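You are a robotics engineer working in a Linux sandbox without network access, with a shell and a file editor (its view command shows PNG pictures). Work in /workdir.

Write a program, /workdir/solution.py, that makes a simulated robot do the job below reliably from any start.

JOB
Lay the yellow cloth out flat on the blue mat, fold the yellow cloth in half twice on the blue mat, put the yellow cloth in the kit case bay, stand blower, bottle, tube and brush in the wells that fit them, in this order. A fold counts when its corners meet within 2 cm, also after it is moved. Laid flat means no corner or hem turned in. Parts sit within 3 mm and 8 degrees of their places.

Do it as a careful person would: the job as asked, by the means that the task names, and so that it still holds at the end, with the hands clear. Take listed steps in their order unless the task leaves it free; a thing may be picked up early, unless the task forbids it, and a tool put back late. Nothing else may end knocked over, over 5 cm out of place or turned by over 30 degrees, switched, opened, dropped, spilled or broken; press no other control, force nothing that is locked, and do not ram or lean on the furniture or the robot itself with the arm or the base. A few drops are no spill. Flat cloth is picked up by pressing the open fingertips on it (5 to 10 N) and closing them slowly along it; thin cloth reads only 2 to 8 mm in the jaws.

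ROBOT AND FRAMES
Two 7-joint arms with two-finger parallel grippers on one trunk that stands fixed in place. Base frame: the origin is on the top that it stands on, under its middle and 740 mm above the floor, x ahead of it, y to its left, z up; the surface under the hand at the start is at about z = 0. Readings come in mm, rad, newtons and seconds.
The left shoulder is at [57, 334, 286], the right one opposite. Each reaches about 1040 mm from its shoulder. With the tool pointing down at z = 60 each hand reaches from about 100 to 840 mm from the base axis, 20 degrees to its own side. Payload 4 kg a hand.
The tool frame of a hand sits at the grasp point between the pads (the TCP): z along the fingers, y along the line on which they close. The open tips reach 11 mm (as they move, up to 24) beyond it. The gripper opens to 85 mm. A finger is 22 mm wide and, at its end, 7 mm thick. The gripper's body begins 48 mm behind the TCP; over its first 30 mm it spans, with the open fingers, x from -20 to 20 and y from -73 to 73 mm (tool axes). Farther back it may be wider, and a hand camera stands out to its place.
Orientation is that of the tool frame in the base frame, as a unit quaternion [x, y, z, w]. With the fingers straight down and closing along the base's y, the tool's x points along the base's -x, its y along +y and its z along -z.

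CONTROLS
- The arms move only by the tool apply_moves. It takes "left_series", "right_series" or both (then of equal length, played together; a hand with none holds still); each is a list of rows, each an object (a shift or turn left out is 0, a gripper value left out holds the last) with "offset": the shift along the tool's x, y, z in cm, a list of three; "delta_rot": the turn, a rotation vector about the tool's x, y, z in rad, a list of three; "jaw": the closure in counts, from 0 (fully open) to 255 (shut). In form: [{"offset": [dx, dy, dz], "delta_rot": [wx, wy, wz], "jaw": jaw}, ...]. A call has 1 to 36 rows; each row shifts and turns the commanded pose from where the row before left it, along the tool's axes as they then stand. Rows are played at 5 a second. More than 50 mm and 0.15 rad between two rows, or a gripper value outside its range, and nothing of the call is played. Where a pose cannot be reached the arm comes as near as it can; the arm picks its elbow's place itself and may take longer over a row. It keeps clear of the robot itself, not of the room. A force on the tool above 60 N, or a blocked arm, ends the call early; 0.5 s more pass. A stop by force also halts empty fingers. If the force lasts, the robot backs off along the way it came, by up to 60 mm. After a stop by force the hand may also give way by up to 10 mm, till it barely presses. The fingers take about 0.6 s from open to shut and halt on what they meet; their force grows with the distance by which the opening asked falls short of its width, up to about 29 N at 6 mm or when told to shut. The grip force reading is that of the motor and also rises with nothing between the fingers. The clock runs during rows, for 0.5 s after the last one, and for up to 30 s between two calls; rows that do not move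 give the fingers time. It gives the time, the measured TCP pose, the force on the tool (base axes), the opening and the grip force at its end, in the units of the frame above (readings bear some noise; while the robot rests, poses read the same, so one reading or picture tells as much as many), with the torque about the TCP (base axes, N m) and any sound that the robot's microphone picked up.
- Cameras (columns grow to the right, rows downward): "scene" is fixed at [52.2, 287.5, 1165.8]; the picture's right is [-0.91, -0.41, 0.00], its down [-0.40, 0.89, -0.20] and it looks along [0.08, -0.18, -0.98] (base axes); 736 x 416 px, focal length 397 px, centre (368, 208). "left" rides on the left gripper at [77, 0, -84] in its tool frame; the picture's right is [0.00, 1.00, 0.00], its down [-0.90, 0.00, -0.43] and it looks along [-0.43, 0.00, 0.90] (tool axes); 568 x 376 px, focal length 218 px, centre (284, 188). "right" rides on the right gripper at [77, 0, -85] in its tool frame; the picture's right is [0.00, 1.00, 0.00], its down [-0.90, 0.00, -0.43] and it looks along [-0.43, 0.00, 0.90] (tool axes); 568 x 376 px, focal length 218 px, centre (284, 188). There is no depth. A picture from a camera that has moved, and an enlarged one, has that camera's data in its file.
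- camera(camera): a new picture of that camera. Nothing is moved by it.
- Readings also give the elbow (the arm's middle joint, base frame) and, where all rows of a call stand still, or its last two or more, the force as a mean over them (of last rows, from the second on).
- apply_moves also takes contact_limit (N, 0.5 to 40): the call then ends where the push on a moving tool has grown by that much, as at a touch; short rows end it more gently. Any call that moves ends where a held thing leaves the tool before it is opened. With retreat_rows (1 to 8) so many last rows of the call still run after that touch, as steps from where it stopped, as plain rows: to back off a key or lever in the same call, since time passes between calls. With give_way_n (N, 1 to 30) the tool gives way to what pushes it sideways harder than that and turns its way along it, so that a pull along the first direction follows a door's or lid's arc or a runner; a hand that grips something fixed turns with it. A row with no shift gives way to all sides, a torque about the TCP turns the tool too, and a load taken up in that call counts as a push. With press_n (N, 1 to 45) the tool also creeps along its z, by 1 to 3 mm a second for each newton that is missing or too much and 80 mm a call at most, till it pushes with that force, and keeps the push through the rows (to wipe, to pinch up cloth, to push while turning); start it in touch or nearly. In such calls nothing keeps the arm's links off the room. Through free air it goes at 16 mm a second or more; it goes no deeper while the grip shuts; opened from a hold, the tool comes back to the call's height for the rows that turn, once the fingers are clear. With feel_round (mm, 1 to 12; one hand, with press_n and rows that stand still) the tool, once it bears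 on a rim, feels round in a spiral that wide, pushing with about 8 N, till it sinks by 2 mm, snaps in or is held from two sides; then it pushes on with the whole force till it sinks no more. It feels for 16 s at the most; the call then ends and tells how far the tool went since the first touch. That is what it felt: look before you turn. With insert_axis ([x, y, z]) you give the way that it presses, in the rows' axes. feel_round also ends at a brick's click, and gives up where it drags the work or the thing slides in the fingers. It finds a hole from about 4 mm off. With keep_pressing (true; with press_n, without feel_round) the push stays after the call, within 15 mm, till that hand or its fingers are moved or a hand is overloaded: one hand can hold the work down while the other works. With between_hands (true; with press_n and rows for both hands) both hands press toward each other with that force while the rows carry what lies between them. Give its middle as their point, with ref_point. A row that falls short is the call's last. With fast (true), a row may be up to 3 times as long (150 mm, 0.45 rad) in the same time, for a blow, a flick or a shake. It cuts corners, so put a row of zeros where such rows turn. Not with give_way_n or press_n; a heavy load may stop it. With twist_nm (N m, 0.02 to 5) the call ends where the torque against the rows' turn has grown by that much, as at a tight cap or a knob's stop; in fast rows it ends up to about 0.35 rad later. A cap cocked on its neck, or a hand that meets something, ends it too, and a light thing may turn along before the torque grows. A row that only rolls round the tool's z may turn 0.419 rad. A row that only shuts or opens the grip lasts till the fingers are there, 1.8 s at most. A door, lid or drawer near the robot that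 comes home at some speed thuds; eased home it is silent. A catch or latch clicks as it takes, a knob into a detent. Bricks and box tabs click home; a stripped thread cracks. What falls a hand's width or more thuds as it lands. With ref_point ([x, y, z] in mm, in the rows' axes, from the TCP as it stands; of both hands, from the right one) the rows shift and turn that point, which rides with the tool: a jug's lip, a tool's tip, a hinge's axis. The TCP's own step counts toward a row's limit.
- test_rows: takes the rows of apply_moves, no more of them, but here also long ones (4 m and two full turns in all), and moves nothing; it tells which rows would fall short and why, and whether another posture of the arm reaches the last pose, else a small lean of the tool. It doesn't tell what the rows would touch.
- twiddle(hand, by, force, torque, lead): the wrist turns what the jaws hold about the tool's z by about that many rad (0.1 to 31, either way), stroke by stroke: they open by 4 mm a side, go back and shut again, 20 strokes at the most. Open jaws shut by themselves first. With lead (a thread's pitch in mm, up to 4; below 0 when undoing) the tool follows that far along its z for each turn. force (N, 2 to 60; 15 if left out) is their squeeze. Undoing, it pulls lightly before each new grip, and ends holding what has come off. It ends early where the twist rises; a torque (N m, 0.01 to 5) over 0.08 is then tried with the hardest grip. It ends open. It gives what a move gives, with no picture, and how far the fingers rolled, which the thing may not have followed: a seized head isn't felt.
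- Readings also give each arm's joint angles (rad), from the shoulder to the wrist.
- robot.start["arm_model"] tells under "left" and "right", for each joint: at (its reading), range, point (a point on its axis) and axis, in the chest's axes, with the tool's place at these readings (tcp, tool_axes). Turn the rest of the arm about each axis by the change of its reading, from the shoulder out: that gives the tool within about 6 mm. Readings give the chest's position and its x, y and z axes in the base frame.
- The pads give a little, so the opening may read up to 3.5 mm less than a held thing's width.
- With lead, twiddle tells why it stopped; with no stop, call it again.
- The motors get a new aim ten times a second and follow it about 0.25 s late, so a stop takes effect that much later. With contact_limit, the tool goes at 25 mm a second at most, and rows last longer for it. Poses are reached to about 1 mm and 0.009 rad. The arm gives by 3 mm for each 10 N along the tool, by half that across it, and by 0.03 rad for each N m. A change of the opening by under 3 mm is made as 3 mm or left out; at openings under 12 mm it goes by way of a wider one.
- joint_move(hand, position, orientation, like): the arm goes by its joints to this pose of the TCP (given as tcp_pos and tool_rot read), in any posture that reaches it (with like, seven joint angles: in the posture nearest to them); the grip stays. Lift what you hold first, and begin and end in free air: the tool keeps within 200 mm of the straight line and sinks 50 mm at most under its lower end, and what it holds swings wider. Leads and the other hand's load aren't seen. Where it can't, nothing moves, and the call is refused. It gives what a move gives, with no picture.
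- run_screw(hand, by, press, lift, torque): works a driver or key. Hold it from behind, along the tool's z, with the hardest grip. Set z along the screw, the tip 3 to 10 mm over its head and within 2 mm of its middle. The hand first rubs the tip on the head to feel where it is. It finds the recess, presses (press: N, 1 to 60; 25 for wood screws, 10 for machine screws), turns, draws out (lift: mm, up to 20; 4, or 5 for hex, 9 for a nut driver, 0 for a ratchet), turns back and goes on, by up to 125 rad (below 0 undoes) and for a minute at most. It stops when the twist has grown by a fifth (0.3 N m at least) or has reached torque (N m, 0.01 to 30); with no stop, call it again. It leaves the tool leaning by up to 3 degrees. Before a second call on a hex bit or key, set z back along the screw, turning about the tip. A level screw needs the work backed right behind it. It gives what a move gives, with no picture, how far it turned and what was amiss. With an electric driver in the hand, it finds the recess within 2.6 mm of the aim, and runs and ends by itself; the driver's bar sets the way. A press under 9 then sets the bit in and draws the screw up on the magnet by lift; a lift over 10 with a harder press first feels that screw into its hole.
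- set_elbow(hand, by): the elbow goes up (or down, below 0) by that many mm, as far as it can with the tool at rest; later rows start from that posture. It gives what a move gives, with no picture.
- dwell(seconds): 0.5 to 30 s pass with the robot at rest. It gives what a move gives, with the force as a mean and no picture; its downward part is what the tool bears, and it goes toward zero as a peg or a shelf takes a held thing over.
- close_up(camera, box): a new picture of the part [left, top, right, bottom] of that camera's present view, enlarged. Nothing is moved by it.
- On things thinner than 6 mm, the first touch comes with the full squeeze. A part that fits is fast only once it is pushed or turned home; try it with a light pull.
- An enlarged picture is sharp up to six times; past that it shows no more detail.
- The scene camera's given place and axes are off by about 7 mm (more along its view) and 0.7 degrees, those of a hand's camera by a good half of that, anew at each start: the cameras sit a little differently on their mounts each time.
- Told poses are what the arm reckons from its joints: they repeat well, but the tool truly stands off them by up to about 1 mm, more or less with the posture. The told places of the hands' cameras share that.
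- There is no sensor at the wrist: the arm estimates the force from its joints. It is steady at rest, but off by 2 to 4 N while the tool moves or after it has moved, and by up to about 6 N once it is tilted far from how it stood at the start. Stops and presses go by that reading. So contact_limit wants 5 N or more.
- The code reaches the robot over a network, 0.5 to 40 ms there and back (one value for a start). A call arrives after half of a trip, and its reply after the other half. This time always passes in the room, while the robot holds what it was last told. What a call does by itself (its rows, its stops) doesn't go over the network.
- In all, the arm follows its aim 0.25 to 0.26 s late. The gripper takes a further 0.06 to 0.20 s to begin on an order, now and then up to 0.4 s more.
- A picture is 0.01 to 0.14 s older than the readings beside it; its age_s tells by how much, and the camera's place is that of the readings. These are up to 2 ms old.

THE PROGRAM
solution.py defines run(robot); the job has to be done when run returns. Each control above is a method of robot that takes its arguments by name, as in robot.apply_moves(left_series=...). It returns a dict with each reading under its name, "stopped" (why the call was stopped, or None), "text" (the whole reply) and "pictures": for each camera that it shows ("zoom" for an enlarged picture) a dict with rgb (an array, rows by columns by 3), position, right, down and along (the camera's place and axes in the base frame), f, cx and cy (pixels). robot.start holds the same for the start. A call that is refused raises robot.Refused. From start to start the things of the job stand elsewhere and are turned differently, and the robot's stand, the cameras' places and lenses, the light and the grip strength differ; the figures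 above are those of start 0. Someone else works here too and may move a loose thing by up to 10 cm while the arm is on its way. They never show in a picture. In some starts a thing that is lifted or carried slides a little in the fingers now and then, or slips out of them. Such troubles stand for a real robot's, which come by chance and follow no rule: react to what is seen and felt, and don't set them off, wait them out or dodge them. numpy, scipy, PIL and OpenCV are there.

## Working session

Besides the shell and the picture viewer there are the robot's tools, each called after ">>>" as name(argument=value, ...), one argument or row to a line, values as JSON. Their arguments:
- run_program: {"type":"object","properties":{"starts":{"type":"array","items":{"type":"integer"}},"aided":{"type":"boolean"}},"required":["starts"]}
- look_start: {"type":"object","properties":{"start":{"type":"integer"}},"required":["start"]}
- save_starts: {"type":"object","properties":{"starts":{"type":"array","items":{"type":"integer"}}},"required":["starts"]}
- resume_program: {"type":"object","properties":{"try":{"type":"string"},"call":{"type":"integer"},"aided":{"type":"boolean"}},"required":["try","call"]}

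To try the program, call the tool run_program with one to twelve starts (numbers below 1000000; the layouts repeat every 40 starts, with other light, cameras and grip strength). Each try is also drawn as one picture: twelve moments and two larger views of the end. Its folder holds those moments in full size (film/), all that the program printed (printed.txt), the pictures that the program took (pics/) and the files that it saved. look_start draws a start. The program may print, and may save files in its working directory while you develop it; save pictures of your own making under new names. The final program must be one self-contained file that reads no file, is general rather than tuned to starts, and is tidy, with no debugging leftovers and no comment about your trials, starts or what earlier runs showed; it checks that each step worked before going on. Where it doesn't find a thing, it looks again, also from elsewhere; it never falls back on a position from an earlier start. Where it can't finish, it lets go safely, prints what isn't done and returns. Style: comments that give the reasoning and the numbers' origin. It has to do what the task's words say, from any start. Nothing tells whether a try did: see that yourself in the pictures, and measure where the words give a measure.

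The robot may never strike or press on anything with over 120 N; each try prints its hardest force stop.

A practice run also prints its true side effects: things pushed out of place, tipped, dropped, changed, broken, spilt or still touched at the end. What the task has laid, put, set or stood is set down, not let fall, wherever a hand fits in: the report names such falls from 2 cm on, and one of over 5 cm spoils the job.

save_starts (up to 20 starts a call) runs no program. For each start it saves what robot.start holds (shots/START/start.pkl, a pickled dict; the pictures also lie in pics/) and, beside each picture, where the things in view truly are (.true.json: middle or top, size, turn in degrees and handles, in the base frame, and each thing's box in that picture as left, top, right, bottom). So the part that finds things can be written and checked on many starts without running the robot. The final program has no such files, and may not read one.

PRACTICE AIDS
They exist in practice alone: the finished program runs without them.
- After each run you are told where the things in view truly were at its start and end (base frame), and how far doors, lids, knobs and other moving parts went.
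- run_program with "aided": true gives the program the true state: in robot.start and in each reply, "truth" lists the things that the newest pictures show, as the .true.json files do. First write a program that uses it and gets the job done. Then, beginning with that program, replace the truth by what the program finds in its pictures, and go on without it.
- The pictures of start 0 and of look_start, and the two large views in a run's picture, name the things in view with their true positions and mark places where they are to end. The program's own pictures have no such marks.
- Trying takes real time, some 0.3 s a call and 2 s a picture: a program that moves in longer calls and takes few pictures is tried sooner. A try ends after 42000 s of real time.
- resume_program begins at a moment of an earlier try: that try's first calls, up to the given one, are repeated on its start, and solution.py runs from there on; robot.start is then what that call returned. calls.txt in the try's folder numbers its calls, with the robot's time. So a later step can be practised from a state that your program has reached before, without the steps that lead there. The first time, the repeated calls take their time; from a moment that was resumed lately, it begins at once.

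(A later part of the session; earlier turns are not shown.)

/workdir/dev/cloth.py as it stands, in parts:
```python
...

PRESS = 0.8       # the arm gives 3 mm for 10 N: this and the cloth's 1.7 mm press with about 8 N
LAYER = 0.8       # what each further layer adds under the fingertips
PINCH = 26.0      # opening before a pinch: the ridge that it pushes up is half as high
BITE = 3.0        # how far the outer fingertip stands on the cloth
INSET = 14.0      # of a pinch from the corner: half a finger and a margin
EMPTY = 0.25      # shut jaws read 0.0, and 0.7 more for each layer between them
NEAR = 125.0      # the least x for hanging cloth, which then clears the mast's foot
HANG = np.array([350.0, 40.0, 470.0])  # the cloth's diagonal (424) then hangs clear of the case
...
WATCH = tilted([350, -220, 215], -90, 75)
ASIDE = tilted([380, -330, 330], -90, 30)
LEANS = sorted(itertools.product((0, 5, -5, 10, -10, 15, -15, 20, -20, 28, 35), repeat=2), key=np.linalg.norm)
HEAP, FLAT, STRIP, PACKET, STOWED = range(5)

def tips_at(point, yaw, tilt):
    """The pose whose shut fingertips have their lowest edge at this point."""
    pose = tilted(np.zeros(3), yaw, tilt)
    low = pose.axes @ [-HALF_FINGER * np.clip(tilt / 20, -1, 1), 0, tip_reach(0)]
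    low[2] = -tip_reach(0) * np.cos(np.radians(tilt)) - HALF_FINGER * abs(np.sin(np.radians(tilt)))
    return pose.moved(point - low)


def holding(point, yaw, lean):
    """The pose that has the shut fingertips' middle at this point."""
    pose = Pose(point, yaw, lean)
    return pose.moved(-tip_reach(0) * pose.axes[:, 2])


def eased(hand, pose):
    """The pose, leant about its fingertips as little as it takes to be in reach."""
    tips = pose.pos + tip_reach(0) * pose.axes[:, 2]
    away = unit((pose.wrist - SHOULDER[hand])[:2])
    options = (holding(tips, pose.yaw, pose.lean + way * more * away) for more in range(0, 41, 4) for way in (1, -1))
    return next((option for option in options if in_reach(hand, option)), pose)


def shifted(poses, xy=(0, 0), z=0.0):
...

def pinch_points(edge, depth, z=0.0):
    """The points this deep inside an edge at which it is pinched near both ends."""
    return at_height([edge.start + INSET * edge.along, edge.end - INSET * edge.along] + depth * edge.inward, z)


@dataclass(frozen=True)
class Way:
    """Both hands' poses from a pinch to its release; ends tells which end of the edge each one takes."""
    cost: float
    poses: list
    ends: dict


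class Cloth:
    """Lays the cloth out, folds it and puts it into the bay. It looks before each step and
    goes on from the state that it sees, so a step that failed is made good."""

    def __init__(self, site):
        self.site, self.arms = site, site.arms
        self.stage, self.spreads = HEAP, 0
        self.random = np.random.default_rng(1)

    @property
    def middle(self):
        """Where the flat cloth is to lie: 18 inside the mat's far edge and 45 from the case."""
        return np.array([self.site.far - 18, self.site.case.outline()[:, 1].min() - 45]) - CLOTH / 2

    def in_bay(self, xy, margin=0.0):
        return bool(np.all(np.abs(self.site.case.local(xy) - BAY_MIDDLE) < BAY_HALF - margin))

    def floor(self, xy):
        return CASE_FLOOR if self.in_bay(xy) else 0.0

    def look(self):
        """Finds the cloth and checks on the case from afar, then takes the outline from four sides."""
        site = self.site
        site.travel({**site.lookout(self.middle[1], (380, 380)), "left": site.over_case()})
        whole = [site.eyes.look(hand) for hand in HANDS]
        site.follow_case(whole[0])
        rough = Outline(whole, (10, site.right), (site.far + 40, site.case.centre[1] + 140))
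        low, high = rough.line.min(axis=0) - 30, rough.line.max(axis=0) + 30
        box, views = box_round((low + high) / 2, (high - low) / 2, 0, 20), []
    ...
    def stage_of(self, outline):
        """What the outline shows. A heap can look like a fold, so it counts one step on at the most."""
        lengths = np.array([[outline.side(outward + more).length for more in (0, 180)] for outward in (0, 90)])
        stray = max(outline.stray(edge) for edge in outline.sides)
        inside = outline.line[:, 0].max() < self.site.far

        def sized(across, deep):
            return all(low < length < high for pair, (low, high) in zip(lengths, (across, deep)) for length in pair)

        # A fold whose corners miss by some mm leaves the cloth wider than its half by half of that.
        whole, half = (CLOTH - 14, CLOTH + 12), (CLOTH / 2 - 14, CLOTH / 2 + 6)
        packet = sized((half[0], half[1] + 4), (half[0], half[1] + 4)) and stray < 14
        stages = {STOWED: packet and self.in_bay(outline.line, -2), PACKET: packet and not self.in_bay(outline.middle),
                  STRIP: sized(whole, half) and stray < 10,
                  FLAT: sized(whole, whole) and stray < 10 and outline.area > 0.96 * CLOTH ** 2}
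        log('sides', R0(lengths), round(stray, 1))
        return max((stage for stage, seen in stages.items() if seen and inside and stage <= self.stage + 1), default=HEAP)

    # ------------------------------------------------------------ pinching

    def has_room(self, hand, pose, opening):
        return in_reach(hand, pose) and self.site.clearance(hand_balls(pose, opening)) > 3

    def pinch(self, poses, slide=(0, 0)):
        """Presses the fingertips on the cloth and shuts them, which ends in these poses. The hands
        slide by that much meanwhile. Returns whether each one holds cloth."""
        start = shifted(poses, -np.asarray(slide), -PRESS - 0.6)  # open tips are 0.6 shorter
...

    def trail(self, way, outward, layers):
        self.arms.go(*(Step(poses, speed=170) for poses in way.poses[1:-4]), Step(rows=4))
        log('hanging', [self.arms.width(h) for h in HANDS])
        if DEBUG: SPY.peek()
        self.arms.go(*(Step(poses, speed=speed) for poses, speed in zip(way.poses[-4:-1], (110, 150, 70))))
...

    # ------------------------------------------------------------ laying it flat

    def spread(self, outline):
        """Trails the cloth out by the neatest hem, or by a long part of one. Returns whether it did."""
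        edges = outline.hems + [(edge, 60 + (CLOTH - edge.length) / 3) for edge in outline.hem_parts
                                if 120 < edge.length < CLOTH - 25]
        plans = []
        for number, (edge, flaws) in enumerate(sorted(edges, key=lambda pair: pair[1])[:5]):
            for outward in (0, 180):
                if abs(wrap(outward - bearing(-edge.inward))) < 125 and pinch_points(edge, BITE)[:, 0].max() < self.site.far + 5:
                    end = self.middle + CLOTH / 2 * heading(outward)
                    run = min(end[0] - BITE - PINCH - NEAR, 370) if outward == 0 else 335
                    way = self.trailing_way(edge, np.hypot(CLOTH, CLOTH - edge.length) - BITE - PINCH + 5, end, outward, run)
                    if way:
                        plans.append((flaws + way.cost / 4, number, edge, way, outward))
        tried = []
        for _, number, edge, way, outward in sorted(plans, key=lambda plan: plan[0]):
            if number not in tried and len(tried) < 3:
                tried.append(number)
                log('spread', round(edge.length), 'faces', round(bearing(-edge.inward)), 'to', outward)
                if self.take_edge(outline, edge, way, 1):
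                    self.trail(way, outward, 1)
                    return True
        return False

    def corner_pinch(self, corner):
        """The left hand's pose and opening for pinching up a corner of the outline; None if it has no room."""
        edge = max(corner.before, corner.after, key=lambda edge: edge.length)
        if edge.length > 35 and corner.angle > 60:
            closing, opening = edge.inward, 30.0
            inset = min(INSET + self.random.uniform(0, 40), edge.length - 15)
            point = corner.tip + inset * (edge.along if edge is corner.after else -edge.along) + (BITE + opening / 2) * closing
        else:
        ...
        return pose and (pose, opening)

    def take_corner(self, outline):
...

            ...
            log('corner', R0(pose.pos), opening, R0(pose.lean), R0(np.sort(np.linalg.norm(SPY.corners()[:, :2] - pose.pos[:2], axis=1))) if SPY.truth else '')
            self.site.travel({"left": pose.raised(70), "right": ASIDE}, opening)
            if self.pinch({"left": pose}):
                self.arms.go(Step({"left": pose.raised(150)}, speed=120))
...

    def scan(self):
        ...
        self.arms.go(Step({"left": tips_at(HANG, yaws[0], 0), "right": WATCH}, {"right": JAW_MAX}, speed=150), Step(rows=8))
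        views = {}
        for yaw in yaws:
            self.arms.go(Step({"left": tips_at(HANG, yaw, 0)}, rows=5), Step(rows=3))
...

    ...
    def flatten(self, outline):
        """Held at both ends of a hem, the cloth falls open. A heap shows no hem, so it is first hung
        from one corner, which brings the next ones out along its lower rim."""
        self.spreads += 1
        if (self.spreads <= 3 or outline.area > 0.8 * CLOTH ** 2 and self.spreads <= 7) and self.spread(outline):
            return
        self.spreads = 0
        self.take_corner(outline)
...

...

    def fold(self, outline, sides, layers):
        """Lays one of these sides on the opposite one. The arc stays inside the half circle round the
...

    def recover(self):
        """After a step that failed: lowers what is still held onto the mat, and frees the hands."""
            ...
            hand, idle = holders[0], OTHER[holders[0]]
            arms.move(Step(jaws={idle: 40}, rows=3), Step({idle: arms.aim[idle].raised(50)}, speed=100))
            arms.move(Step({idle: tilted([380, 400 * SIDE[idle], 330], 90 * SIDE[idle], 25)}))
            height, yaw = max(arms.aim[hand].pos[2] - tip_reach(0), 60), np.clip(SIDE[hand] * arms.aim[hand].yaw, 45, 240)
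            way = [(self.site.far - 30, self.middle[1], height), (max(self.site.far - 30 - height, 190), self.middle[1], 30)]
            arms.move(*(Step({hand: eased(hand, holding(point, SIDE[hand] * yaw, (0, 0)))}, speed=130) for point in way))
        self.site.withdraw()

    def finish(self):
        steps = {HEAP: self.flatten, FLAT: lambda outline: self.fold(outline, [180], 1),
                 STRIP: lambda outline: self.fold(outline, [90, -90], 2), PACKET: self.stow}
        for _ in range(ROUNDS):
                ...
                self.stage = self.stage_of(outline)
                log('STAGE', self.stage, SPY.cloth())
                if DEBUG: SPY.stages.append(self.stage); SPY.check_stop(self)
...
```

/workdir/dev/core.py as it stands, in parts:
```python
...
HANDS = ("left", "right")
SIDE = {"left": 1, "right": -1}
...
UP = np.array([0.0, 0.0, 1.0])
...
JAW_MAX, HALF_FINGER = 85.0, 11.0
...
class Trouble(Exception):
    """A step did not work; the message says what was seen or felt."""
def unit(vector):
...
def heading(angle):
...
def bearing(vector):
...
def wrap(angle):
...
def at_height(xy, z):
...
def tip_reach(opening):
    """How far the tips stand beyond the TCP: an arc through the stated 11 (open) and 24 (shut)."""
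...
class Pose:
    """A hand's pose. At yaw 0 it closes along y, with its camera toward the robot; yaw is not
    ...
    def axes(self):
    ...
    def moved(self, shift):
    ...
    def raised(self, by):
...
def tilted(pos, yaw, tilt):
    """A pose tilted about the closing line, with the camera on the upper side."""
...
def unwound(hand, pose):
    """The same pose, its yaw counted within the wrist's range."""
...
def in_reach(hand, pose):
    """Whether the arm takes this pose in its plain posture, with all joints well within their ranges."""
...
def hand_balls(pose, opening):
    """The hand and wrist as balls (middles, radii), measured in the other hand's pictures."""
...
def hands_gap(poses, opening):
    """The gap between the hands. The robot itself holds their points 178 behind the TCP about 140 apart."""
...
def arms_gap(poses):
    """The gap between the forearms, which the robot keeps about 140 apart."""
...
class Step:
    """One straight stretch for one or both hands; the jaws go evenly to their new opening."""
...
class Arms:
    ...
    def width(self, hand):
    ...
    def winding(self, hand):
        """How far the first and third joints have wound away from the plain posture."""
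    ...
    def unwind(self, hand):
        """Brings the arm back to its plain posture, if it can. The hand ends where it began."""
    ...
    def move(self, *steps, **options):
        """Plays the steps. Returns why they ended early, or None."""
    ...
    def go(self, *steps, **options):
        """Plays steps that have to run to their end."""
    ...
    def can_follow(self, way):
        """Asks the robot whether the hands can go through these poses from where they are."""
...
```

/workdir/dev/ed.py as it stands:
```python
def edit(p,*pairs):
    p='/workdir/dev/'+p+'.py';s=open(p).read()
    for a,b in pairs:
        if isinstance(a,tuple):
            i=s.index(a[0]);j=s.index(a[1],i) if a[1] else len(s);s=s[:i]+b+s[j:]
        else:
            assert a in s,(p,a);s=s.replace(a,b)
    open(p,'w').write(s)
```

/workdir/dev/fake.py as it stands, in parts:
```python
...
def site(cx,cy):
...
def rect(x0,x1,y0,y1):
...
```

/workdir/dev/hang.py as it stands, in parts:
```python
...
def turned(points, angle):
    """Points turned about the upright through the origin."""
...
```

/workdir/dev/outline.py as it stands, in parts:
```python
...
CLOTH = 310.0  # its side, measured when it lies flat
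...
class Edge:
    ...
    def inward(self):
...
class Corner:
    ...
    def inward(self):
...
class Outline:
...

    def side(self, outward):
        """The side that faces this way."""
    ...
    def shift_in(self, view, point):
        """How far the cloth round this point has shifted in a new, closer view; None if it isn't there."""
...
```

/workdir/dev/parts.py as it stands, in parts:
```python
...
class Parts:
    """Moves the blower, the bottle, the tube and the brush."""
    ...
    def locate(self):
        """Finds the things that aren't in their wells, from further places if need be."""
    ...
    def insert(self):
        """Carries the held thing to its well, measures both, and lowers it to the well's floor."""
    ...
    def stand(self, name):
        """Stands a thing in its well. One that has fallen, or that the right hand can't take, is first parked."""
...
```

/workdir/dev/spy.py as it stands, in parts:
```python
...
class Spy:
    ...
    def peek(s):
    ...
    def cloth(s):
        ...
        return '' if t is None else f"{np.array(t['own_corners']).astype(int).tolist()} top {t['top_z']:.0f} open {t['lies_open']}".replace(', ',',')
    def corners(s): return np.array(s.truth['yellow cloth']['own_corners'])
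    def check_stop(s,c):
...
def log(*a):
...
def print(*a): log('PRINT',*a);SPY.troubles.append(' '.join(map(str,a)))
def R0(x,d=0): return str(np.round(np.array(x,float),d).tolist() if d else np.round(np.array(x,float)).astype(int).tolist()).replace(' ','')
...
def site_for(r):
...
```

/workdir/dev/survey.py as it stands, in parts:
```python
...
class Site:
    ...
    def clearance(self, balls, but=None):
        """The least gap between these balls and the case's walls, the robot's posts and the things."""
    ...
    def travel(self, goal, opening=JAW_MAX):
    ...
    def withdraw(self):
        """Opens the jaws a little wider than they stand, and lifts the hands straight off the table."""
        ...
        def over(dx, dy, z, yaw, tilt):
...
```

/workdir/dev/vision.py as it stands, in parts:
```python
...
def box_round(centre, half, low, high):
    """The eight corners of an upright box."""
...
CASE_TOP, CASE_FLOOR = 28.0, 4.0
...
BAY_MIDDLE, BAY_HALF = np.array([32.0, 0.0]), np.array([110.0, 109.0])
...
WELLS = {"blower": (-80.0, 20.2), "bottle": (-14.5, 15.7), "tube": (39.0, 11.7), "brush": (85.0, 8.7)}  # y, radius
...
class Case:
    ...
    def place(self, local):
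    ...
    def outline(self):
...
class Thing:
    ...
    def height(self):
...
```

```bash
cd /workdir/dev && cp cloth.py cloth_v2.py && python3 - <<'E'
from ed import edit
edit('cloth',
(("PRESS = 0.8","EMPTY = "),'''PRESS = 0.8       # the arm gives 3 mm for 10 N: this and the cloth's 1.7 mm press with about 8 N
INSET = 16.0      # of a pinch from the corner: half a finger and a margin
SLACK = 3.0       # left between two grips, since taut cloth would be pulled out of one
SHOWING = 9.0     # of the lower layer's hem after the first fold: room for a fingertip's corner
DOUBLE = 2.55     # a ridge of one layer reads 1.6 to 2.4 in the jaws, one of two layers 2.6 to 3.8
'''),
("ASIDE = tilted([380, -330, 330], -90, 30)","ASIDE = tilted([430, -330, 250], -90, 45)"),
(("def tips_at","def holding"),'''@dataclass(frozen=True)
class Pinch:
    """A way to take hold of flat cloth. On an edge it closes across the edge, with the outer fingertip
    that far on the cloth (bite), the inner one at rest, and the hand rolled outward by so much."""
    opening: float
    bite: float = None
    roll: float = 0.0


HEM = Pinch(28.0, bite=3.0)  # narrower ones often push up no ridge
MIDDLE = Pinch(36.0)
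# Friction alone takes only the top layer of a packet. So the outer finger slides on the mat and
# pushes up all four, while the roll lets the inner one stand on top of them.
SCOOP = Pinch(38.0, bite=-7.0, roll=6.0)


'''),
("def eased(hand, pose):",'''def tips_at(point, yaw, tilt):
    """The pose with the shut fingertips' middle above this point, and their lowest edge at its height."""
    return holding(point + HALF_FINGER * abs(np.sin(np.radians(tilt))) * UP, yaw, tilt * heading(yaw))


def tips_of(pose):
    return pose.pos + tip_reach(0) * pose.axes[:, 2]


def eased(hand, pose):'''),
("    tips = pose.pos + tip_reach(0) * pose.axes[:, 2]\n    away","    away"),
("holding(tips, pose.yaw, pose.lean + way","holding(tips_of(pose), pose.yaw, pose.lean + way"),
(("def pinch_points","class Cloth"),'''def span_of(poses):
    return tips_of(poses["left"]) - tips_of(poses["right"])


def spaced(poses, by):
    """Both hands' poses, this much further apart."""
    return {hand: pose.moved(SIDE[hand] * by / 2 * unit(span_of(poses))) for hand, pose in poses.items()}


@dataclass(frozen=True, eq=False)
class Mark:
    """Where a hand is to hold the cloth: this deep inside a point of the rim."""
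    rim: np.ndarray
    inward: np.ndarray
    depth: float

    @property
    def point(self):
        return at_height(self.rim + self.depth * self.inward, 0)


def edge_marks(edge, pinch):
    return [Mark(rim, edge.inward, pinch.bite + pinch.opening)
            for rim in (edge.start + INSET * edge.along, edge.end - INSET * edge.along)]


@dataclass(frozen=True)
class Way:
    """Both hands' poses from a pinch to its release, and the mark that each one takes."""
    cost: float
    poses: list
    marks: dict


'''),
(("        lengths = np.array([[outline.side","    # ------------------------------------------------------------ pinching"),'''        lengths = np.array(sorted(outline.side_pairs, key=sum))
        stray = max(outline.stray(edge) for edge in outline.sides)
        inside = outline.line[:, 0].max() < self.site.far + 4

        def sized(short, long):
            return all(low < length < high for pair, (low, high) in zip(lengths, (short, long)) for length in pair)

        # A fold whose corners miss by some mm leaves the cloth wider than its half by half of that.
        whole, half = (CLOTH - 16, CLOTH + 14), (CLOTH / 2 - 14, CLOTH / 2 + 11)
        packet = sized(half, half) and stray < 14
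        stages = {STOWED: packet and self.in_bay(outline.line, -2), PACKET: packet and not self.in_bay(outline.middle),
                  STRIP: sized(half, whole) and stray < 11,
                  FLAT: sized(whole, whole) and stray < 10.5 and outline.least_reach > CLOTH - 23
                  and outline.area > 0.965 * CLOTH ** 2}
        log('sides', R0(lengths), round(stray, 1), round(outline.least_reach), round(outline.area / CLOTH ** 2, 3), inside)
        return max((stage for stage, seen in stages.items() if seen and inside and stage <= self.stage + 1), default=HEAP)

'''),
(("    def has_room","    # ------------------------------------------------------------ laying it flat"),'''    def has_room(self, hand, pose, opening, margin=8.0):
        return in_reach(hand, pose) and self.site.clearance(hand_balls(pose, opening)) > margin

    @staticmethod
    def pressed(poses, opening, slide):
        """Where the hands press on the mat with open fingers if, on shutting, they are to slide to these poses."""
        return shifted(poses, -np.asarray(slide), tip_reach(opening) - tip_reach(0) - PRESS)

    def pinch(self, poses, opening, slide=(0, 0)):
        """Presses the fingertips on the cloth, shuts them and lifts them just off it. Returns the jaws' openings."""
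        start = self.pressed(poses, opening, slide)
        self.arms.go(Step(shifted(start, z=13), speed=120), Step(start, speed=30), Step(rows=1),
                     Step(shifted(poses, z=-PRESS), dict.fromkeys(poses, 0), rows=7), Step(rows=2),
                     Step(shifted(poses, z=6), speed=30), Step(rows=1))
        log('pinch', [self.arms.width(h) for h in poses])
        return {hand: self.arms.width(hand) for hand in poses}

    def unpinch(self, poses, opening, slide=(0, 0)):
        """Undoes a pinch: the fingertips press on the cloth and draw its ridge flat as they open."""
        end = self.pressed(poses, opening + 3, slide)
        self.arms.go(Step(shifted(poses, z=-PRESS), speed=30), Step(end, dict.fromkeys(poses, opening + 3), rows=7),
                     Step(rows=1), Step(shifted(end, z=9), speed=30), Step(shifted(end, z=70)))

    def pair_way(self, marks, stations, pinch, least_lean):
        """The best way for both hands through these pairs of points, closing across the line between them.
        They lean along it as little as it takes to have reach and room. None if no way does."""
        ways = []
        for first, *cameras in itertools.product((0, 1), (0, 180), (0, 180)):
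            ends = {"left": first, "right": 1 - first}
            turns = np.unwrap([bearing(pair[first] - pair[1 - first]) for pair in stations], period=360)
            if np.abs(wrap(turns - 90)).max() > 112:  # the arms would cross
                continue
            yaws, apart = {}, {}
            for hand, camera in zip(HANDS, cameras):
                halfway = Pose(stations[len(turns) // 2][ends[hand]], turns.mean() + camera)
                yaws[hand] = turns - turns.mean() + unwound(hand, halfway).yaw
                apart[hand] = SIDE[hand] * (-1 if camera else 1)

            def poses_at(index, leans):
                return {hand: tips_at(stations[index][ends[hand]], yaws[hand][index], apart[hand] * lean)
                        for hand, lean in zip(HANDS, leans)}

            def fits(poses):
                return (all(self.has_room(hand, pose, pinch.opening + 4) for hand, pose in poses.items())
                        and hands_gap(poses, pinch.opening + 4) > 4 and arms_gap(poses) > 10)

            slide = self.slide_of(pinch, marks[0])
            take = next((leans for leans in LEANS if min(leans) >= least_lean and fits(poses_at(0, leans))
                         and fits(shifted(poses_at(0, leans), -slide))), None)
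            lay = take and next((leans for leans in LEANS if fits(poses_at(-1, leans))), None)
            for start, end in ((take, lay), (take, take)) if lay else ():
                poses = [poses_at(index, leans) for index, leans in enumerate(np.linspace(start, end, len(stations)))]
                if all(fits(pair) for pair in poses):
                    turning = sum(abs(yaws[hand][0] - self.arms.aim[hand].yaw) for hand in HANDS) / 40
                    ways.append(Way(np.abs([start, end]).sum() + np.ptp(turns) / 6 + turning, poses,
                                    {hand: marks[end] for hand, end in ends.items()}))
                    break
        return min(ways, key=lambda way: way.cost, default=None)

    @staticmethod
    def slide_of(pinch, mark):
        """How far the hands slide while they shut. On an edge the inner fingers stay put, so the cloth isn't dragged."""
        return np.zeros(2) if pinch.bite is None else pinch.opening / 2 * mark.inward

    def trailing_way(self, marks, pinch, lead, hang, end, outward, run, least_lean=-90):
        """The way to lift the cloth by these marks till it hangs free, and to trail it down for the length
        of run till the hands are at either side of end. What faced the bearing lead then faces outward."""
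        points, back, swing = np.array([mark.point for mark in marks]), -heading(outward), wrap(outward - lead)
        start, end = points.mean(axis=0), at_height(end, self.floor(end))

        def station(middle, share):
            return middle + turned(points - start, share * swing)

        # The hands rise over the cloth's middle, so that it isn't dragged.
        up = at_height(start[:2] + 0.45 * hang * np.mean([mark.inward for mark in marks], axis=0), hang + CASE_TOP)
        up[0] = max(up[0], NEAR)
        top = end + at_height(run * back, hang + CASE_TOP - end[2])
        stations = [points, station(start + [0.1, 0.1, 0.3] * (up - start), 0)]
        stations += [station(up + share * (top - up), share) for share in np.linspace(0, 1, int(abs(swing) / 25) + 3)]
        stations += [station(end + at_height(far * back, z), 1)
                     for far, z in ((run, hang), (run - 0.3 * hang, 0.76 * hang), (30, 25), (8, 8), (0, 0))]
        return self.pair_way(marks, stations, pinch, least_lean)

    def take(self, outline, way, pinch):
        """Pinches the cloth at the way's marks, after a last look from just above. Returns the
        hands' poses there and their openings, or None if they can't go that way after all."""
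        slide, poses = self.slide_of(pinch, way.marks["left"]), {}
        for limit in (30, 10):
            self.site.unwind(limit)
            self.site.travel(shifted(way.poses[0], -slide, 70), pinch.opening)
            if self.arms.can_follow(way.poses):
                break
        else:
            return None
        log('way', round(way.cost), [(round(p.yaw), round(p.lean @ heading(p.yaw))) for q in (way.poses[0], way.poses[-1]) for p in q.values()])
        for hand, mark in way.marks.items():
            shift = outline.shift_in(self.site.eyes.look(hand, box_round(mark.rim, 55, 0, 5)), mark.rim + 8 * mark.inward)
            if shift is None:
                raise Trouble("the cloth is no longer where it was")
            shift, pose = shift + outline.rim(mark.rim, mark.inward) * mark.inward, way.poses[0][hand]
            poses[hand] = holding(tips_of(pose) + at_height(shift, 0), pose.yaw, pose.lean - pinch.roll * mark.inward)
            if not self.has_room(hand, poses[hand].moved(at_height(-slide, 0)), pinch.opening + 4, 5):
                return None
        return poses, self.pinch(poses, pinch.opening, slide)

    def trail(self, way, taken):
        """Carries the cloth along the way, from the poses in which it was taken. Returns the last poses."""
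        more = np.linalg.norm(span_of(taken)) - np.linalg.norm(span_of(way.poses[0])) - SLACK
        path = [spaced(poses, more) for poses in way.poses[1:]]
        self.arms.go(*(Step(poses, speed=150) for poses in path[:-4]), Step(rows=4))
        if DEBUG: SPY.peek(); log('hanging', [self.arms.width(h) for h in HANDS], SPY.spreadof())
        self.arms.go(*(Step(poses, speed=speed) for poses, speed in zip(path[-4:-1], (110, 140, 70))))
        return path[-1]

    def let_fall_over(self, poses, outward, layers):
        """Lets go of a crease. It stands up between the fingers, so the rear ones then push it over."""
        ahead, z = heading(outward), 0.8 * layers
        self.arms.go(Step(shifted(poses, z=z), speed=40), Step(shifted(poses, 9 * ahead, z), dict.fromkeys(HANDS, 18), rows=3),
                     Step(rows=1), Step(shifted(poses, 28 * ahead, z + 7), speed=40), Step(shifted(poses, 30 * ahead, 80)))

'''),
(("    def spread","    def corner_pinch"),'''    def spread(self, outline):
        """Trails the cloth out by the neatest hem, or by a long part of one. Returns whether it did.
        A corner that tucked under tends to do so again, so chance has a growing share in the choice."""
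        edges = outline.hems + [(edge, 60 + (CLOTH - edge.length) / 3) for edge in outline.hem_parts
                                if 120 < edge.length < CLOTH - 25]
        plans, depth = [], HEM.bite + HEM.opening
        for number, (edge, flaws) in enumerate(sorted(edges, key=lambda pair: pair[1])[:5]):
            marks, lead = edge_marks(edge, HEM), bearing(-edge.inward)
            for outward in (0, 180):
                if abs(wrap(outward - lead)) < 125 and max(mark.rim[0] for mark in marks) < self.site.far + 3:
                    end = self.middle + (CLOTH / 2 - depth + outward / 30) * heading(outward)
                    run = min(end[0] - NEAR, 370) if outward == 0 else 325
                    way = self.trailing_way(marks, HEM, lead, np.hypot(CLOTH, CLOTH - edge.length) - depth + 5, end, outward, run)
                    if way:
                        plans.append((flaws + way.cost / 4 + self.random.uniform(0, 8 * self.spreads), number, way, outward))
        tried = []
        for _, number, way, outward in sorted(plans, key=lambda plan: plan[0]):
            if number not in tried and len(tried) < 3:
                tried.append(number)
                log('spread', round(np.linalg.norm(span_of(way.poses[0])) + 2 * INSET), 'faces', round(bearing(-way.marks['left'].inward)), 'to', outward)
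                poses, widths = self.take(outline, way, HEM) or (None, None)
                if poses and all(EMPTY < width < DOUBLE + 0.2 for width in widths.values()):
                    self.unpinch(self.trail(way, poses), HEM.opening, -(HEM.opening / 2 + 1.5) * heading(outward))
                    return True
                if poses:
                    self.unpinch(poses, HEM.opening, self.slide_of(HEM, way.marks["left"]))
        return False

'''),
("point = corner.tip + inset * (edge.along if edge is corner.after else -edge.along) + (BITE + opening / 2) * closing","point = corner.tip + inset * (edge.along if edge is corner.after else -edge.along) + (HEM.bite + opening / 2) * closing"),
("""            self.site.travel({"left": pose.raised(70), "right": ASIDE}, opening)
            if self.pinch({"left": pose}):""","""            self.site.unwind(20)
            self.site.travel({"left": pose.raised(70), "right": ASIDE}, opening)
            if self.pinch({"left": pose}, opening)["left"] > EMPTY:"""),
("""        views = {}
        for yaw in yaws:""","""        if self.arms.winding("right") > 15:
            self.arms.unwind("right")
        views = {}
        for yaw in yaws:"""),
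("""        self.spreads += 1
        if (self.spreads <= 3 or outline.area > 0.8 * CLOTH ** 2 and self.spreads <= 7) and self.spread(outline):
            return
""","""        if self.spreads < (8 if outline.area > 0.8 * CLOTH ** 2 else 3):
            done = self.spread(outline)
            self.spreads += 1
            if done or outline.area > 0.9 * CLOTH ** 2 and self.spreads < 4:
                return
"""),
(("    def fold(self","    def recover"),'''    def crease_way(self, outline, across, outward, longer, least_lean):
        """The way to lift the cloth by the middles of the side that faces across and of the opposite one,
        and to trail it toward outward. The half that comes to lie below is made longer by so much."""
        sides, ways = [outline.side(across), outline.side(across + 180)], []
        for lead in bearing(sides[0].middle - sides[1].middle) + np.array([90, -90]):
            # A leaning fingertip's low corner is then 1.5 inside the rim.
            marks = [Mark(side.middle - longer / 2 * heading(lead), side.inward, HALF_FINGER + 1.5 if least_lean > 0 else INSET)
                     for side in sides]
            if abs(wrap(outward - lead)) < 125:
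                ways.append(self.trailing_way(marks, MIDDLE, lead, CLOTH / 2 + 8, self.middle + 110 * heading(outward),
                                              outward, 240, least_lean))
        return min(filter(None, ways), key=lambda way: way.cost, default=None)

    def fold_once(self, outline):
        """Lifted along its middle, the cloth hangs with its halves face to face, and is trailed down so.
        The corners are never touched, so they stay flat. The crease is best laid along x, which puts
        the hands side by side for the next fold."""
        ways = [(self.crease_way(outline, across, outward, SHOWING, -90), outward) for across in (0, 90) for outward in (90, -90, 0)]
        for way, outward in sorted((plan for plan in ways if plan[0]), key=lambda plan: plan[0].cost + 40 * (plan[1] == 0))[:3]:
            log('fold 1', round(bearing(span_of(way.poses[0]))), 'to', outward)
            poses, widths = self.take(outline, way, MIDDLE) or (None, None)
            if poses and min(widths.values()) > EMPTY:
                self.let_fall_over(self.trail(way, poses), outward, 2)
                return
            if poses:
                self.unpinch(poses, MIDDLE.opening)
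                raise Trouble("the cloth wasn't pinched up for its first fold")
        self.spread(outline)

    def fold_again(self, outline):
        """The same across the strip. Friction takes only the layer that is touched, so the fingertips
        lean, and their low corners stand on the lower hem, which carries the upper one up with it."""
        way = self.crease_way(outline, bearing(max(outline.sides, key=lambda side: side.length).inward), 0, 0, 10)
        log('fold 2')
        poses, widths = way and self.take(outline, way, MIDDLE) or (None, None)
        if poses is None:
            self.stage = HEAP
            self.flatten(outline)
        elif min(widths.values()) > DOUBLE:
            self.let_fall_over(self.trail(way, poses), 0, 4)
        else:  # an upper layer taken alone is drawn back, so that more of the lower one shows
            poses = {hand: pose.moved(at_height(5 * (widths[hand] < DOUBLE) * way.marks[hand].inward, 0)) for hand, pose in poses.items()}
            self.arms.go(Step(shifted(poses, z=6), speed=30))
            self.unpinch(poses, MIDDLE.opening)
            raise Trouble("not both layers were pinched up for the second fold")

    def stow(self, outline):
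        """Carries the packet by its last crease, round which all four layers hang, and trails it into the bay."""
        case, edge, depth = self.site.case, outline.side(0), SCOOP.bite + SCOOP.opening
        way = self.trailing_way(edge_marks(edge, SCOOP), SCOOP, bearing(-edge.inward), CLOTH / 2 - depth + 12,
                                case.place(BAY_MIDDLE + [CLOTH / 4 - depth, 0]), case.turn, 135)
        log('stow')
        poses, widths = way and self.take(outline, way, SCOOP) or (None, None)
        if poses is None:
            raise Trouble("no way into the bay was found for the cloth")
        if min(widths.values()) < EMPTY:
            self.let_fall_over(poses, bearing(-edge.inward), 4)
            raise Trouble("the folded cloth wasn't scooped up")
        self.let_fall_over(self.trail(way, poses), case.turn, 4)

'''),
(("            arms.move(Step(jaws={idle: 40}","        self.site.withdraw()"),'''            arms.move(Step(jaws={idle: 40}, rows=3), Step({idle: arms.aim[idle].raised(50)}, speed=100))
            arms.move(Step({idle: tilted([430, 400 * SIDE[idle], 330], 90 * SIDE[idle], 30)}))
            # It is first lifted clear of the table's edge, over which it would pull itself down.
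            yaw, (x, y) = SIDE[hand] * np.clip(SIDE[hand] * arms.aim[hand].yaw, 45, 240), self.middle
            for point in ((x + 40, y, HANG[2]), (x + 110, y, 400), (x - 110, y, 25)):
                arms.move(Step({hand: eased(hand, holding(point, yaw, (0, 0)))}, speed=130))
'''),
("""        steps = {HEAP: self.flatten, FLAT: lambda outline: self.fold(outline, [180], 1),
                 STRIP: lambda outline: self.fold(outline, [90, -90], 2), PACKET: self.stow}""","""        steps = {HEAP: self.flatten, FLAT: self.fold_once, STRIP: self.fold_again, PACKET: self.stow}"""),
("log('STAGE', self.stage, SPY.cloth())","log('STAGE', self.stage, SPY.cloth(), SPY.spreadof())"),
)
edit('outline',("    def side(self, outward):",'''    @property
    def side_pairs(self):
        """The lengths of the opposite sides."""
        return [(self.sides[first].length, self.sides[first + 2].length) for first in (0, 1)]

    @property
    def least_reach(self):
        """The shortest distance between the outline's four tips; a hem that is tucked under shortens it."""
        tips = np.array([self.line[np.argmax(self.line @ (edge.start - self.middle))] for edge in self.sides])
        return np.linalg.norm(tips - np.roll(tips, 1, axis=0), axis=1).min()

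    def side(self, outward):'''))
edit('spy',("    def corners(s):","""    def spreadof(s):
        if 'yellow cloth' not in s.truth: return ''
        D=cdist(s.corners(),s.corners());pair=min(max(D[0,1],D[2,3]),max(D[0,3],D[1,2]))
        return f'MISS1 {pair:.0f}'*(pair<80)+f' MISS2 {D.max():.0f}'*(D.max()<140)
    def corners(s):""".replace("*(pair<80)","*int(pair<80)").replace("*(D.max()<140)","*int(D.max()<140)")))
E
cat > t10.py <<'E'
from fake import *
def show(w): return None if w is None else (round(w.cost),[(round(p.yaw),round(float(p.lean@heading(p.yaw)))) for q in(w.poses[0],w.poses[-1]) for p in q.values()])
class O:
    def __init__(s,R): s.R=R;s.sides=list(R.values())
    def side(s,o): return min(s.sides,key=lambda e:e.inward@heading(o))
from multiprocessing import Pool
def one(a):
    cx,cy=a;out=[]
    c=Cloth(site(cx,cy));m=c.middle;out.append(('==',cx,cy))
    o=O(rect(m[0]-155,m[0]+155,m[1]-155,m[1]+155));t=time.time()
    out.append([(a,b,(w:=c.crease_way(o,a,b,9,-90)) and round(w.cost)) for a in(0,90) for b in(90,-90,0)]+[round(time.time()-t,1)])
    for R in(rect(m[0]-155,m[0]+155,m[1]-49,m[1]+110),rect(m[0]-155,m[0]+155,m[1]-110,m[1]+49),rect(m[0]-49,m[0]+110,m[1]-155,m[1]+155)):
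        o=O(R);out.append(show(c.crease_way(o,bearing(max(o.sides,key=lambda s:s.length).inward),0,0,10)))
    e=rect(m[0]-45,m[0]+110,m[1]-80,m[1]+80)[0]
    out.append(('stow',show(c.trailing_way(edge_marks(e,SCOOP),SCOOP,0,136,c.site.case.place(BAY_MIDDLE+[46,0]),0,135))))
    R=rect(m[0]-155,m[0]+155,m[1]-155,m[1]+155)
    out.append([(b,d,(w:=c.trailing_way(edge_marks(R[b],HEM),HEM,b,284,m+(124+d/30)*heading(d),d,min(m[0]+124-NEAR,370) if d==0 else 325)) and round(w.cost)) for b,d in((0,0),(180,180),(90,0),(90,180),(270,0),(270,180))])
    return out
for r in Pool(6).map(one,[(x,y) for x in(345,295) for y in(360,310,260)]):
    for l in r: print(str(l).replace(' ',''))
E
python3 t10.py
```

```text
('==',345,360)
[(0,90,4),(0,-90,4),(0,0,19),(90,90,15),(90,-90,15),(90,0,0),2.0]
(34,[(270,-10),(-270,-10),(270,0),(-270,-5)])
(34,[(270,-10),(-270,-10),(270,0),(-270,-5)])
(60,[(180,-10),(-180,10),(270,-10),(-90,10)])
('stow',(19,[(270,0),(-270,-5),(270,0),(-270,-5)]))
[(0,0,0),(180,180,20),(90,0,30),(90,180,30),(270,0,20),(270,180,30)]
('==',345,310)
[(0,90,4),(0,-90,4),(0,0,20),(90,90,15),(90,-90,15),(90,0,0),2.1]
(34,[(270,-10),(-270,-10),(270,0),(-270,-5)])
(34,[(270,-10),(-270,-10),(270,0),(-270,-5)])
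(60,[(180,-10),(-180,10),(270,-10),(-90,10)])
('stow',(19,[(270,0),(-270,-5),(270,0),(-270,-5)]))
[(0,0,0),(180,180,10),(90,0,20),(90,180,24),(270,0,24),(270,180,24)]
('==',345,260)
[(0,90,None),(0,-90,4),(0,0,19),(90,90,None),(90,-90,15),(90,0,0),2.2]
(34,[(270,-10),(-270,-10),(270,0),(-270,-5)])
(34,[(270,-10),(-270,-10),(270,0),(-270,-5)])
(60,[(180,-10),(-180,10),(270,-10),(-90,10)])
('stow',(19,[(270,0),(-270,-5),(270,0),(-270,-5)]))
[(0,0,0),(180,180,25),(90,0,None),(90,180,30),(270,0,30),(270,180,None)]
('==',295,360)
[(0,90,4),(0,-90,4),(0,0,19),(90,90,15),(90,-90,15),(90,0,0),2.1]
(34,[(270,-10),(-270,-10),(270,0),(-270,-5)])
(34,[(270,-10),(-270,-10),(270,0),(-270,-5)])
(60,[(180,-10),(-180,10),(270,-10),(-90,10)])
('stow',(44,[(90,10),(-270,-10),(90,10),(-270,-10)]))
[(0,0,0),(180,180,30),(90,0,None),(90,180,34),(270,0,19),(270,180,34)]
('==',295,310)
[(0,90,4),(0,-90,4),(0,0,19),(90,90,15),(90,-90,15),(90,0,0),1.9]
(34,[(270,-10),(-270,-10),(270,0),(-270,-5)])
(34,[(270,-10),(-270,-10),(270,0),(-270,-5)])
(60,[(180,-10),(-180,10),(270,-10),(-90,10)])
('stow',(19,[(270,0),(-270,-5),(270,0),(-270,-5)]))
[(0,0,0),(180,180,35),(90,0,None),(90,180,34),(270,0,None),(270,180,34)]
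('==',295,260)
[(0,90,4),(0,-90,4),(0,0,19),(90,90,15),(90,-90,15),(90,0,0),2.1]
(34,[(270,-10),(-270,-10),(270,0),(-270,-5)])
(34,[(270,-10),(-270,-10),(270,0),(-270,-5)])
(60,[(180,-10),(-180,10),(270,-10),(-90,10)])
('stow',(19,[(270,0),(-270,-5),(270,0),(-270,-5)]))
[(0,0,0),(180,180,40),(90,0,19),(90,180,40),(270,0,None),(270,180,40)]
```

```bash
cd /workdir && python3 - <<'E'
import sys;sys.path.insert(0,'dev')
from ed import edit
edit('cloth',("((take, lay), (take, take)) if lay","((take, take), (take, lay)) if lay"))
open('dev/e16.py','w').write('''ROUNDS=6
STOP=lambda c:len(SPY.stages)>1 and SPY.stages[-2]>=1 and SPY.stages[-1]==0
@guarded
def run(r):
    s=site_for(r);c=Cloth(s);p=Parts(s)
    c.finish()
    p.locate()
    for n in WELLS: p.stand(n)
''')
E
./mk core vision survey outline hang cloth parts spy e16
```

```text
(no output)
```

>>> resume_program(
  try="018_start11",
  call=256,
  aided=true,
)

```text
start 11: the program ran to its end; ended at 561 s after 129 calls; force stops 0; side effects: none; picture: runs/023_start11/film.png
truly, at the start (base frame, mm): yellow cloth middle [256.0, -31.0, 16.0], its own corners [[302.0, -169.0, 1.0], [236.0, -82.0, 2.0], [288.0, 77.0, 1.0], [283.0, -52.0, 34.0]], 25% lying open; blue mat top [235.0, -40.0, 0.0], turned 90.0 degrees; kit case bay top [377.0, 260.0, 4.0], turned 90.0 degrees; air blower middle [179.0, -324.0, 58.0], turned -146.0 degrees; lens fluid bottle middle [153.0, -167.0, 40.0], turned 176.0 degrees; swab tube middle [273.0, -245.0, 40.0], turned -76.0 degrees; lens brush middle [294.0, -288.0, 37.0], turned 58.0 degrees; kit case middle [345.0, 260.0, 14.0], turned 90.0 degrees
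truly, at the end (base frame, mm): yellow cloth middle [363.0, 244.0, 16.0], its own corners [[280.0, 225.0, 7.0], [300.0, 332.0, 5.0], [333.0, 331.0, 6.0], [289.0, 225.0, 6.0]], 23% lying open; blue mat top [235.0, -40.0, 0.0], turned 90.0 degrees; kit case bay top [377.0, 260.0, 4.0], turned 90.0 degrees; air blower middle [176.0, -381.0, 58.0], turned -146.0 degrees; lens fluid bottle middle [399.0, -365.0, 40.0], turned -93.0 degrees; swab tube middle [256.0, -364.0, 40.0], turned -46.0 degrees; lens brush middle [335.0, -378.0, 37.0], turned 58.0 degrees; brown shipping box lid flap middle [315.0, 543.0, 2.0], turned to 0.0 degrees (shut 90.0, open 0.0); kit case middle [345.0, 260.0, 14.0], turned 90.0 degrees; brown shipping box left lid wing middle [421.0, 641.0, 2.0], turned to 0.0 degrees (shut 90.0, open 0.0)
truly, parts that move: brown shipping box lid flap turns from 90 (shut) to 0 (open) degrees: 0 at the start, 0 to 0 on the way, 0 at the end; brown shipping box lid turns from 90 (shut) to 0 (open) degrees: 0 at the start, 0 to 0 on the way, 0 at the end; brown shipping box right lid wing turns from 90 (shut) to 0 (open) degrees: 0 at the start, 0 to 0 on the way, 0 at the end; brown shipping box left lid wing turns from 90 (shut) to 0 (open) degrees: 0 at the start, 0 to 0 on the way, 0 at the end; brown shipping box left back ear turns from 90 (shut) to 0 (open) degrees: 0 at the start, 0 to 0 on the way, 0 at the end; brown shipping box back wall turns from 90 (shut) to 0 (open) degrees: -0 at the start, -0 to -0 on the way, -0 at the end
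stop 561s stages 122230 troubles 2
```

```bash
cd /workdir; sed -i 's/look|sides/look/' ll; ./ll
```

```text
#16 376s sides [[310,312],[312,313]] 7.4 302 1.013 True
#16 376s STAGE 1 [[194,-217,1],[200,97,1],[504,99,1],[503,-211,1]] top 11 open 0.99 
#16 376s fold 1 -179 to -90
#19 380s way 4 [(1, 0), (1, 0), (0, 0), (0, 0)]
#20 380s shift [0,0] 0.98
#21 380s shift [2,0] 0.99
#22 386s pinch [1.9, 1.9]
#24 390s hanging [1.9, 1.9] MISS1 16
#38 405s sides [[152,153],[310,315]] 4.6 150 0.501 True
#38 405s STAGE 2 [[198,-26,1],[204,-26,2],[515,-21,4],[513,-26,3]] top 17 open 0.49 MISS1 6
#38 405s fold 2
#41 412s way 46 [(90, 10), (-270, -10), (90, 10), (-270, -10)]
#42 412s shift [0,0] 1.0
#43 412s shift [1,5] 0.99
#44 424s pinch [1.9, 1.9]
#46 428s PRINT Trying again: not both layers were pinched up for the second fold
#60 443s sides [[152,155],[307,308]] 3.1 146 0.495 True
#60 443s STAGE 2 [[197,-32,1],[206,-30,2],[507,-18,4],[506,-23,3]] top 12 open 0.49 MISS1 9
#60 443s fold 2
#63 450s way 46 [(92, 10), (-268, -10), (90, 10), (-270, -10)]
#64 450s shift [0,2] 0.98
#65 450s shift [1,2] 0.98
#66 461s pinch [1.9, 2.6]
#68 466s PRINT Trying again: not both layers were pinched up for the second fold
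#82 481s sides [[153,155],[306,303]] 4.4 143 0.492 True
#82 481s STAGE 2 [[192,-37,1],[204,-34,2],[494,-15,4],[498,-21,3]] top 14 open 0.49 MISS1 12
#82 481s fold 2
#85 487s way 46 [(95, 10), (-265, -10), (90, 10), (-270, -10)]
#86 487s shift [1,2] 0.97
#87 487s shift [-1,1] 0.97
#88 494s pinch [2.9, 2.6]
#90 498s hanging [2.9, 2.6] MISS1 25 MISS2 34
#104 516s sides [[160,155],[156,165]] 9.1 148 0.265 True
#104 516s STAGE 3 [[327,24,2],[345,29,3],[343,26,1],[329,16,1]] top 24 open 0.27 MISS1 8 MISS2 21
#104 516s stow
#104 516s unwind right 43
#108 526s way 31 [(266, -5), (-274, -5), (270, -5), (-270, -5)]
#109 526s shift [-1,-1] 0.99
#110 526s shift [0,1] 0.98
#111 530s pinch [1.9, 2.9]
#113 536s hanging [1.9, 2.6] MISS1 12 MISS2 115
#116 543s unwind left 135
#129 561s sides [[157,134],[148,162]] 10.6 135 0.233 True
#129 561s STAGE 0 [[280,225,7],[300,332,5],[333,331,6],[289,225,6]] top 42 open 0.23 MISS1 33 MISS2 119
```

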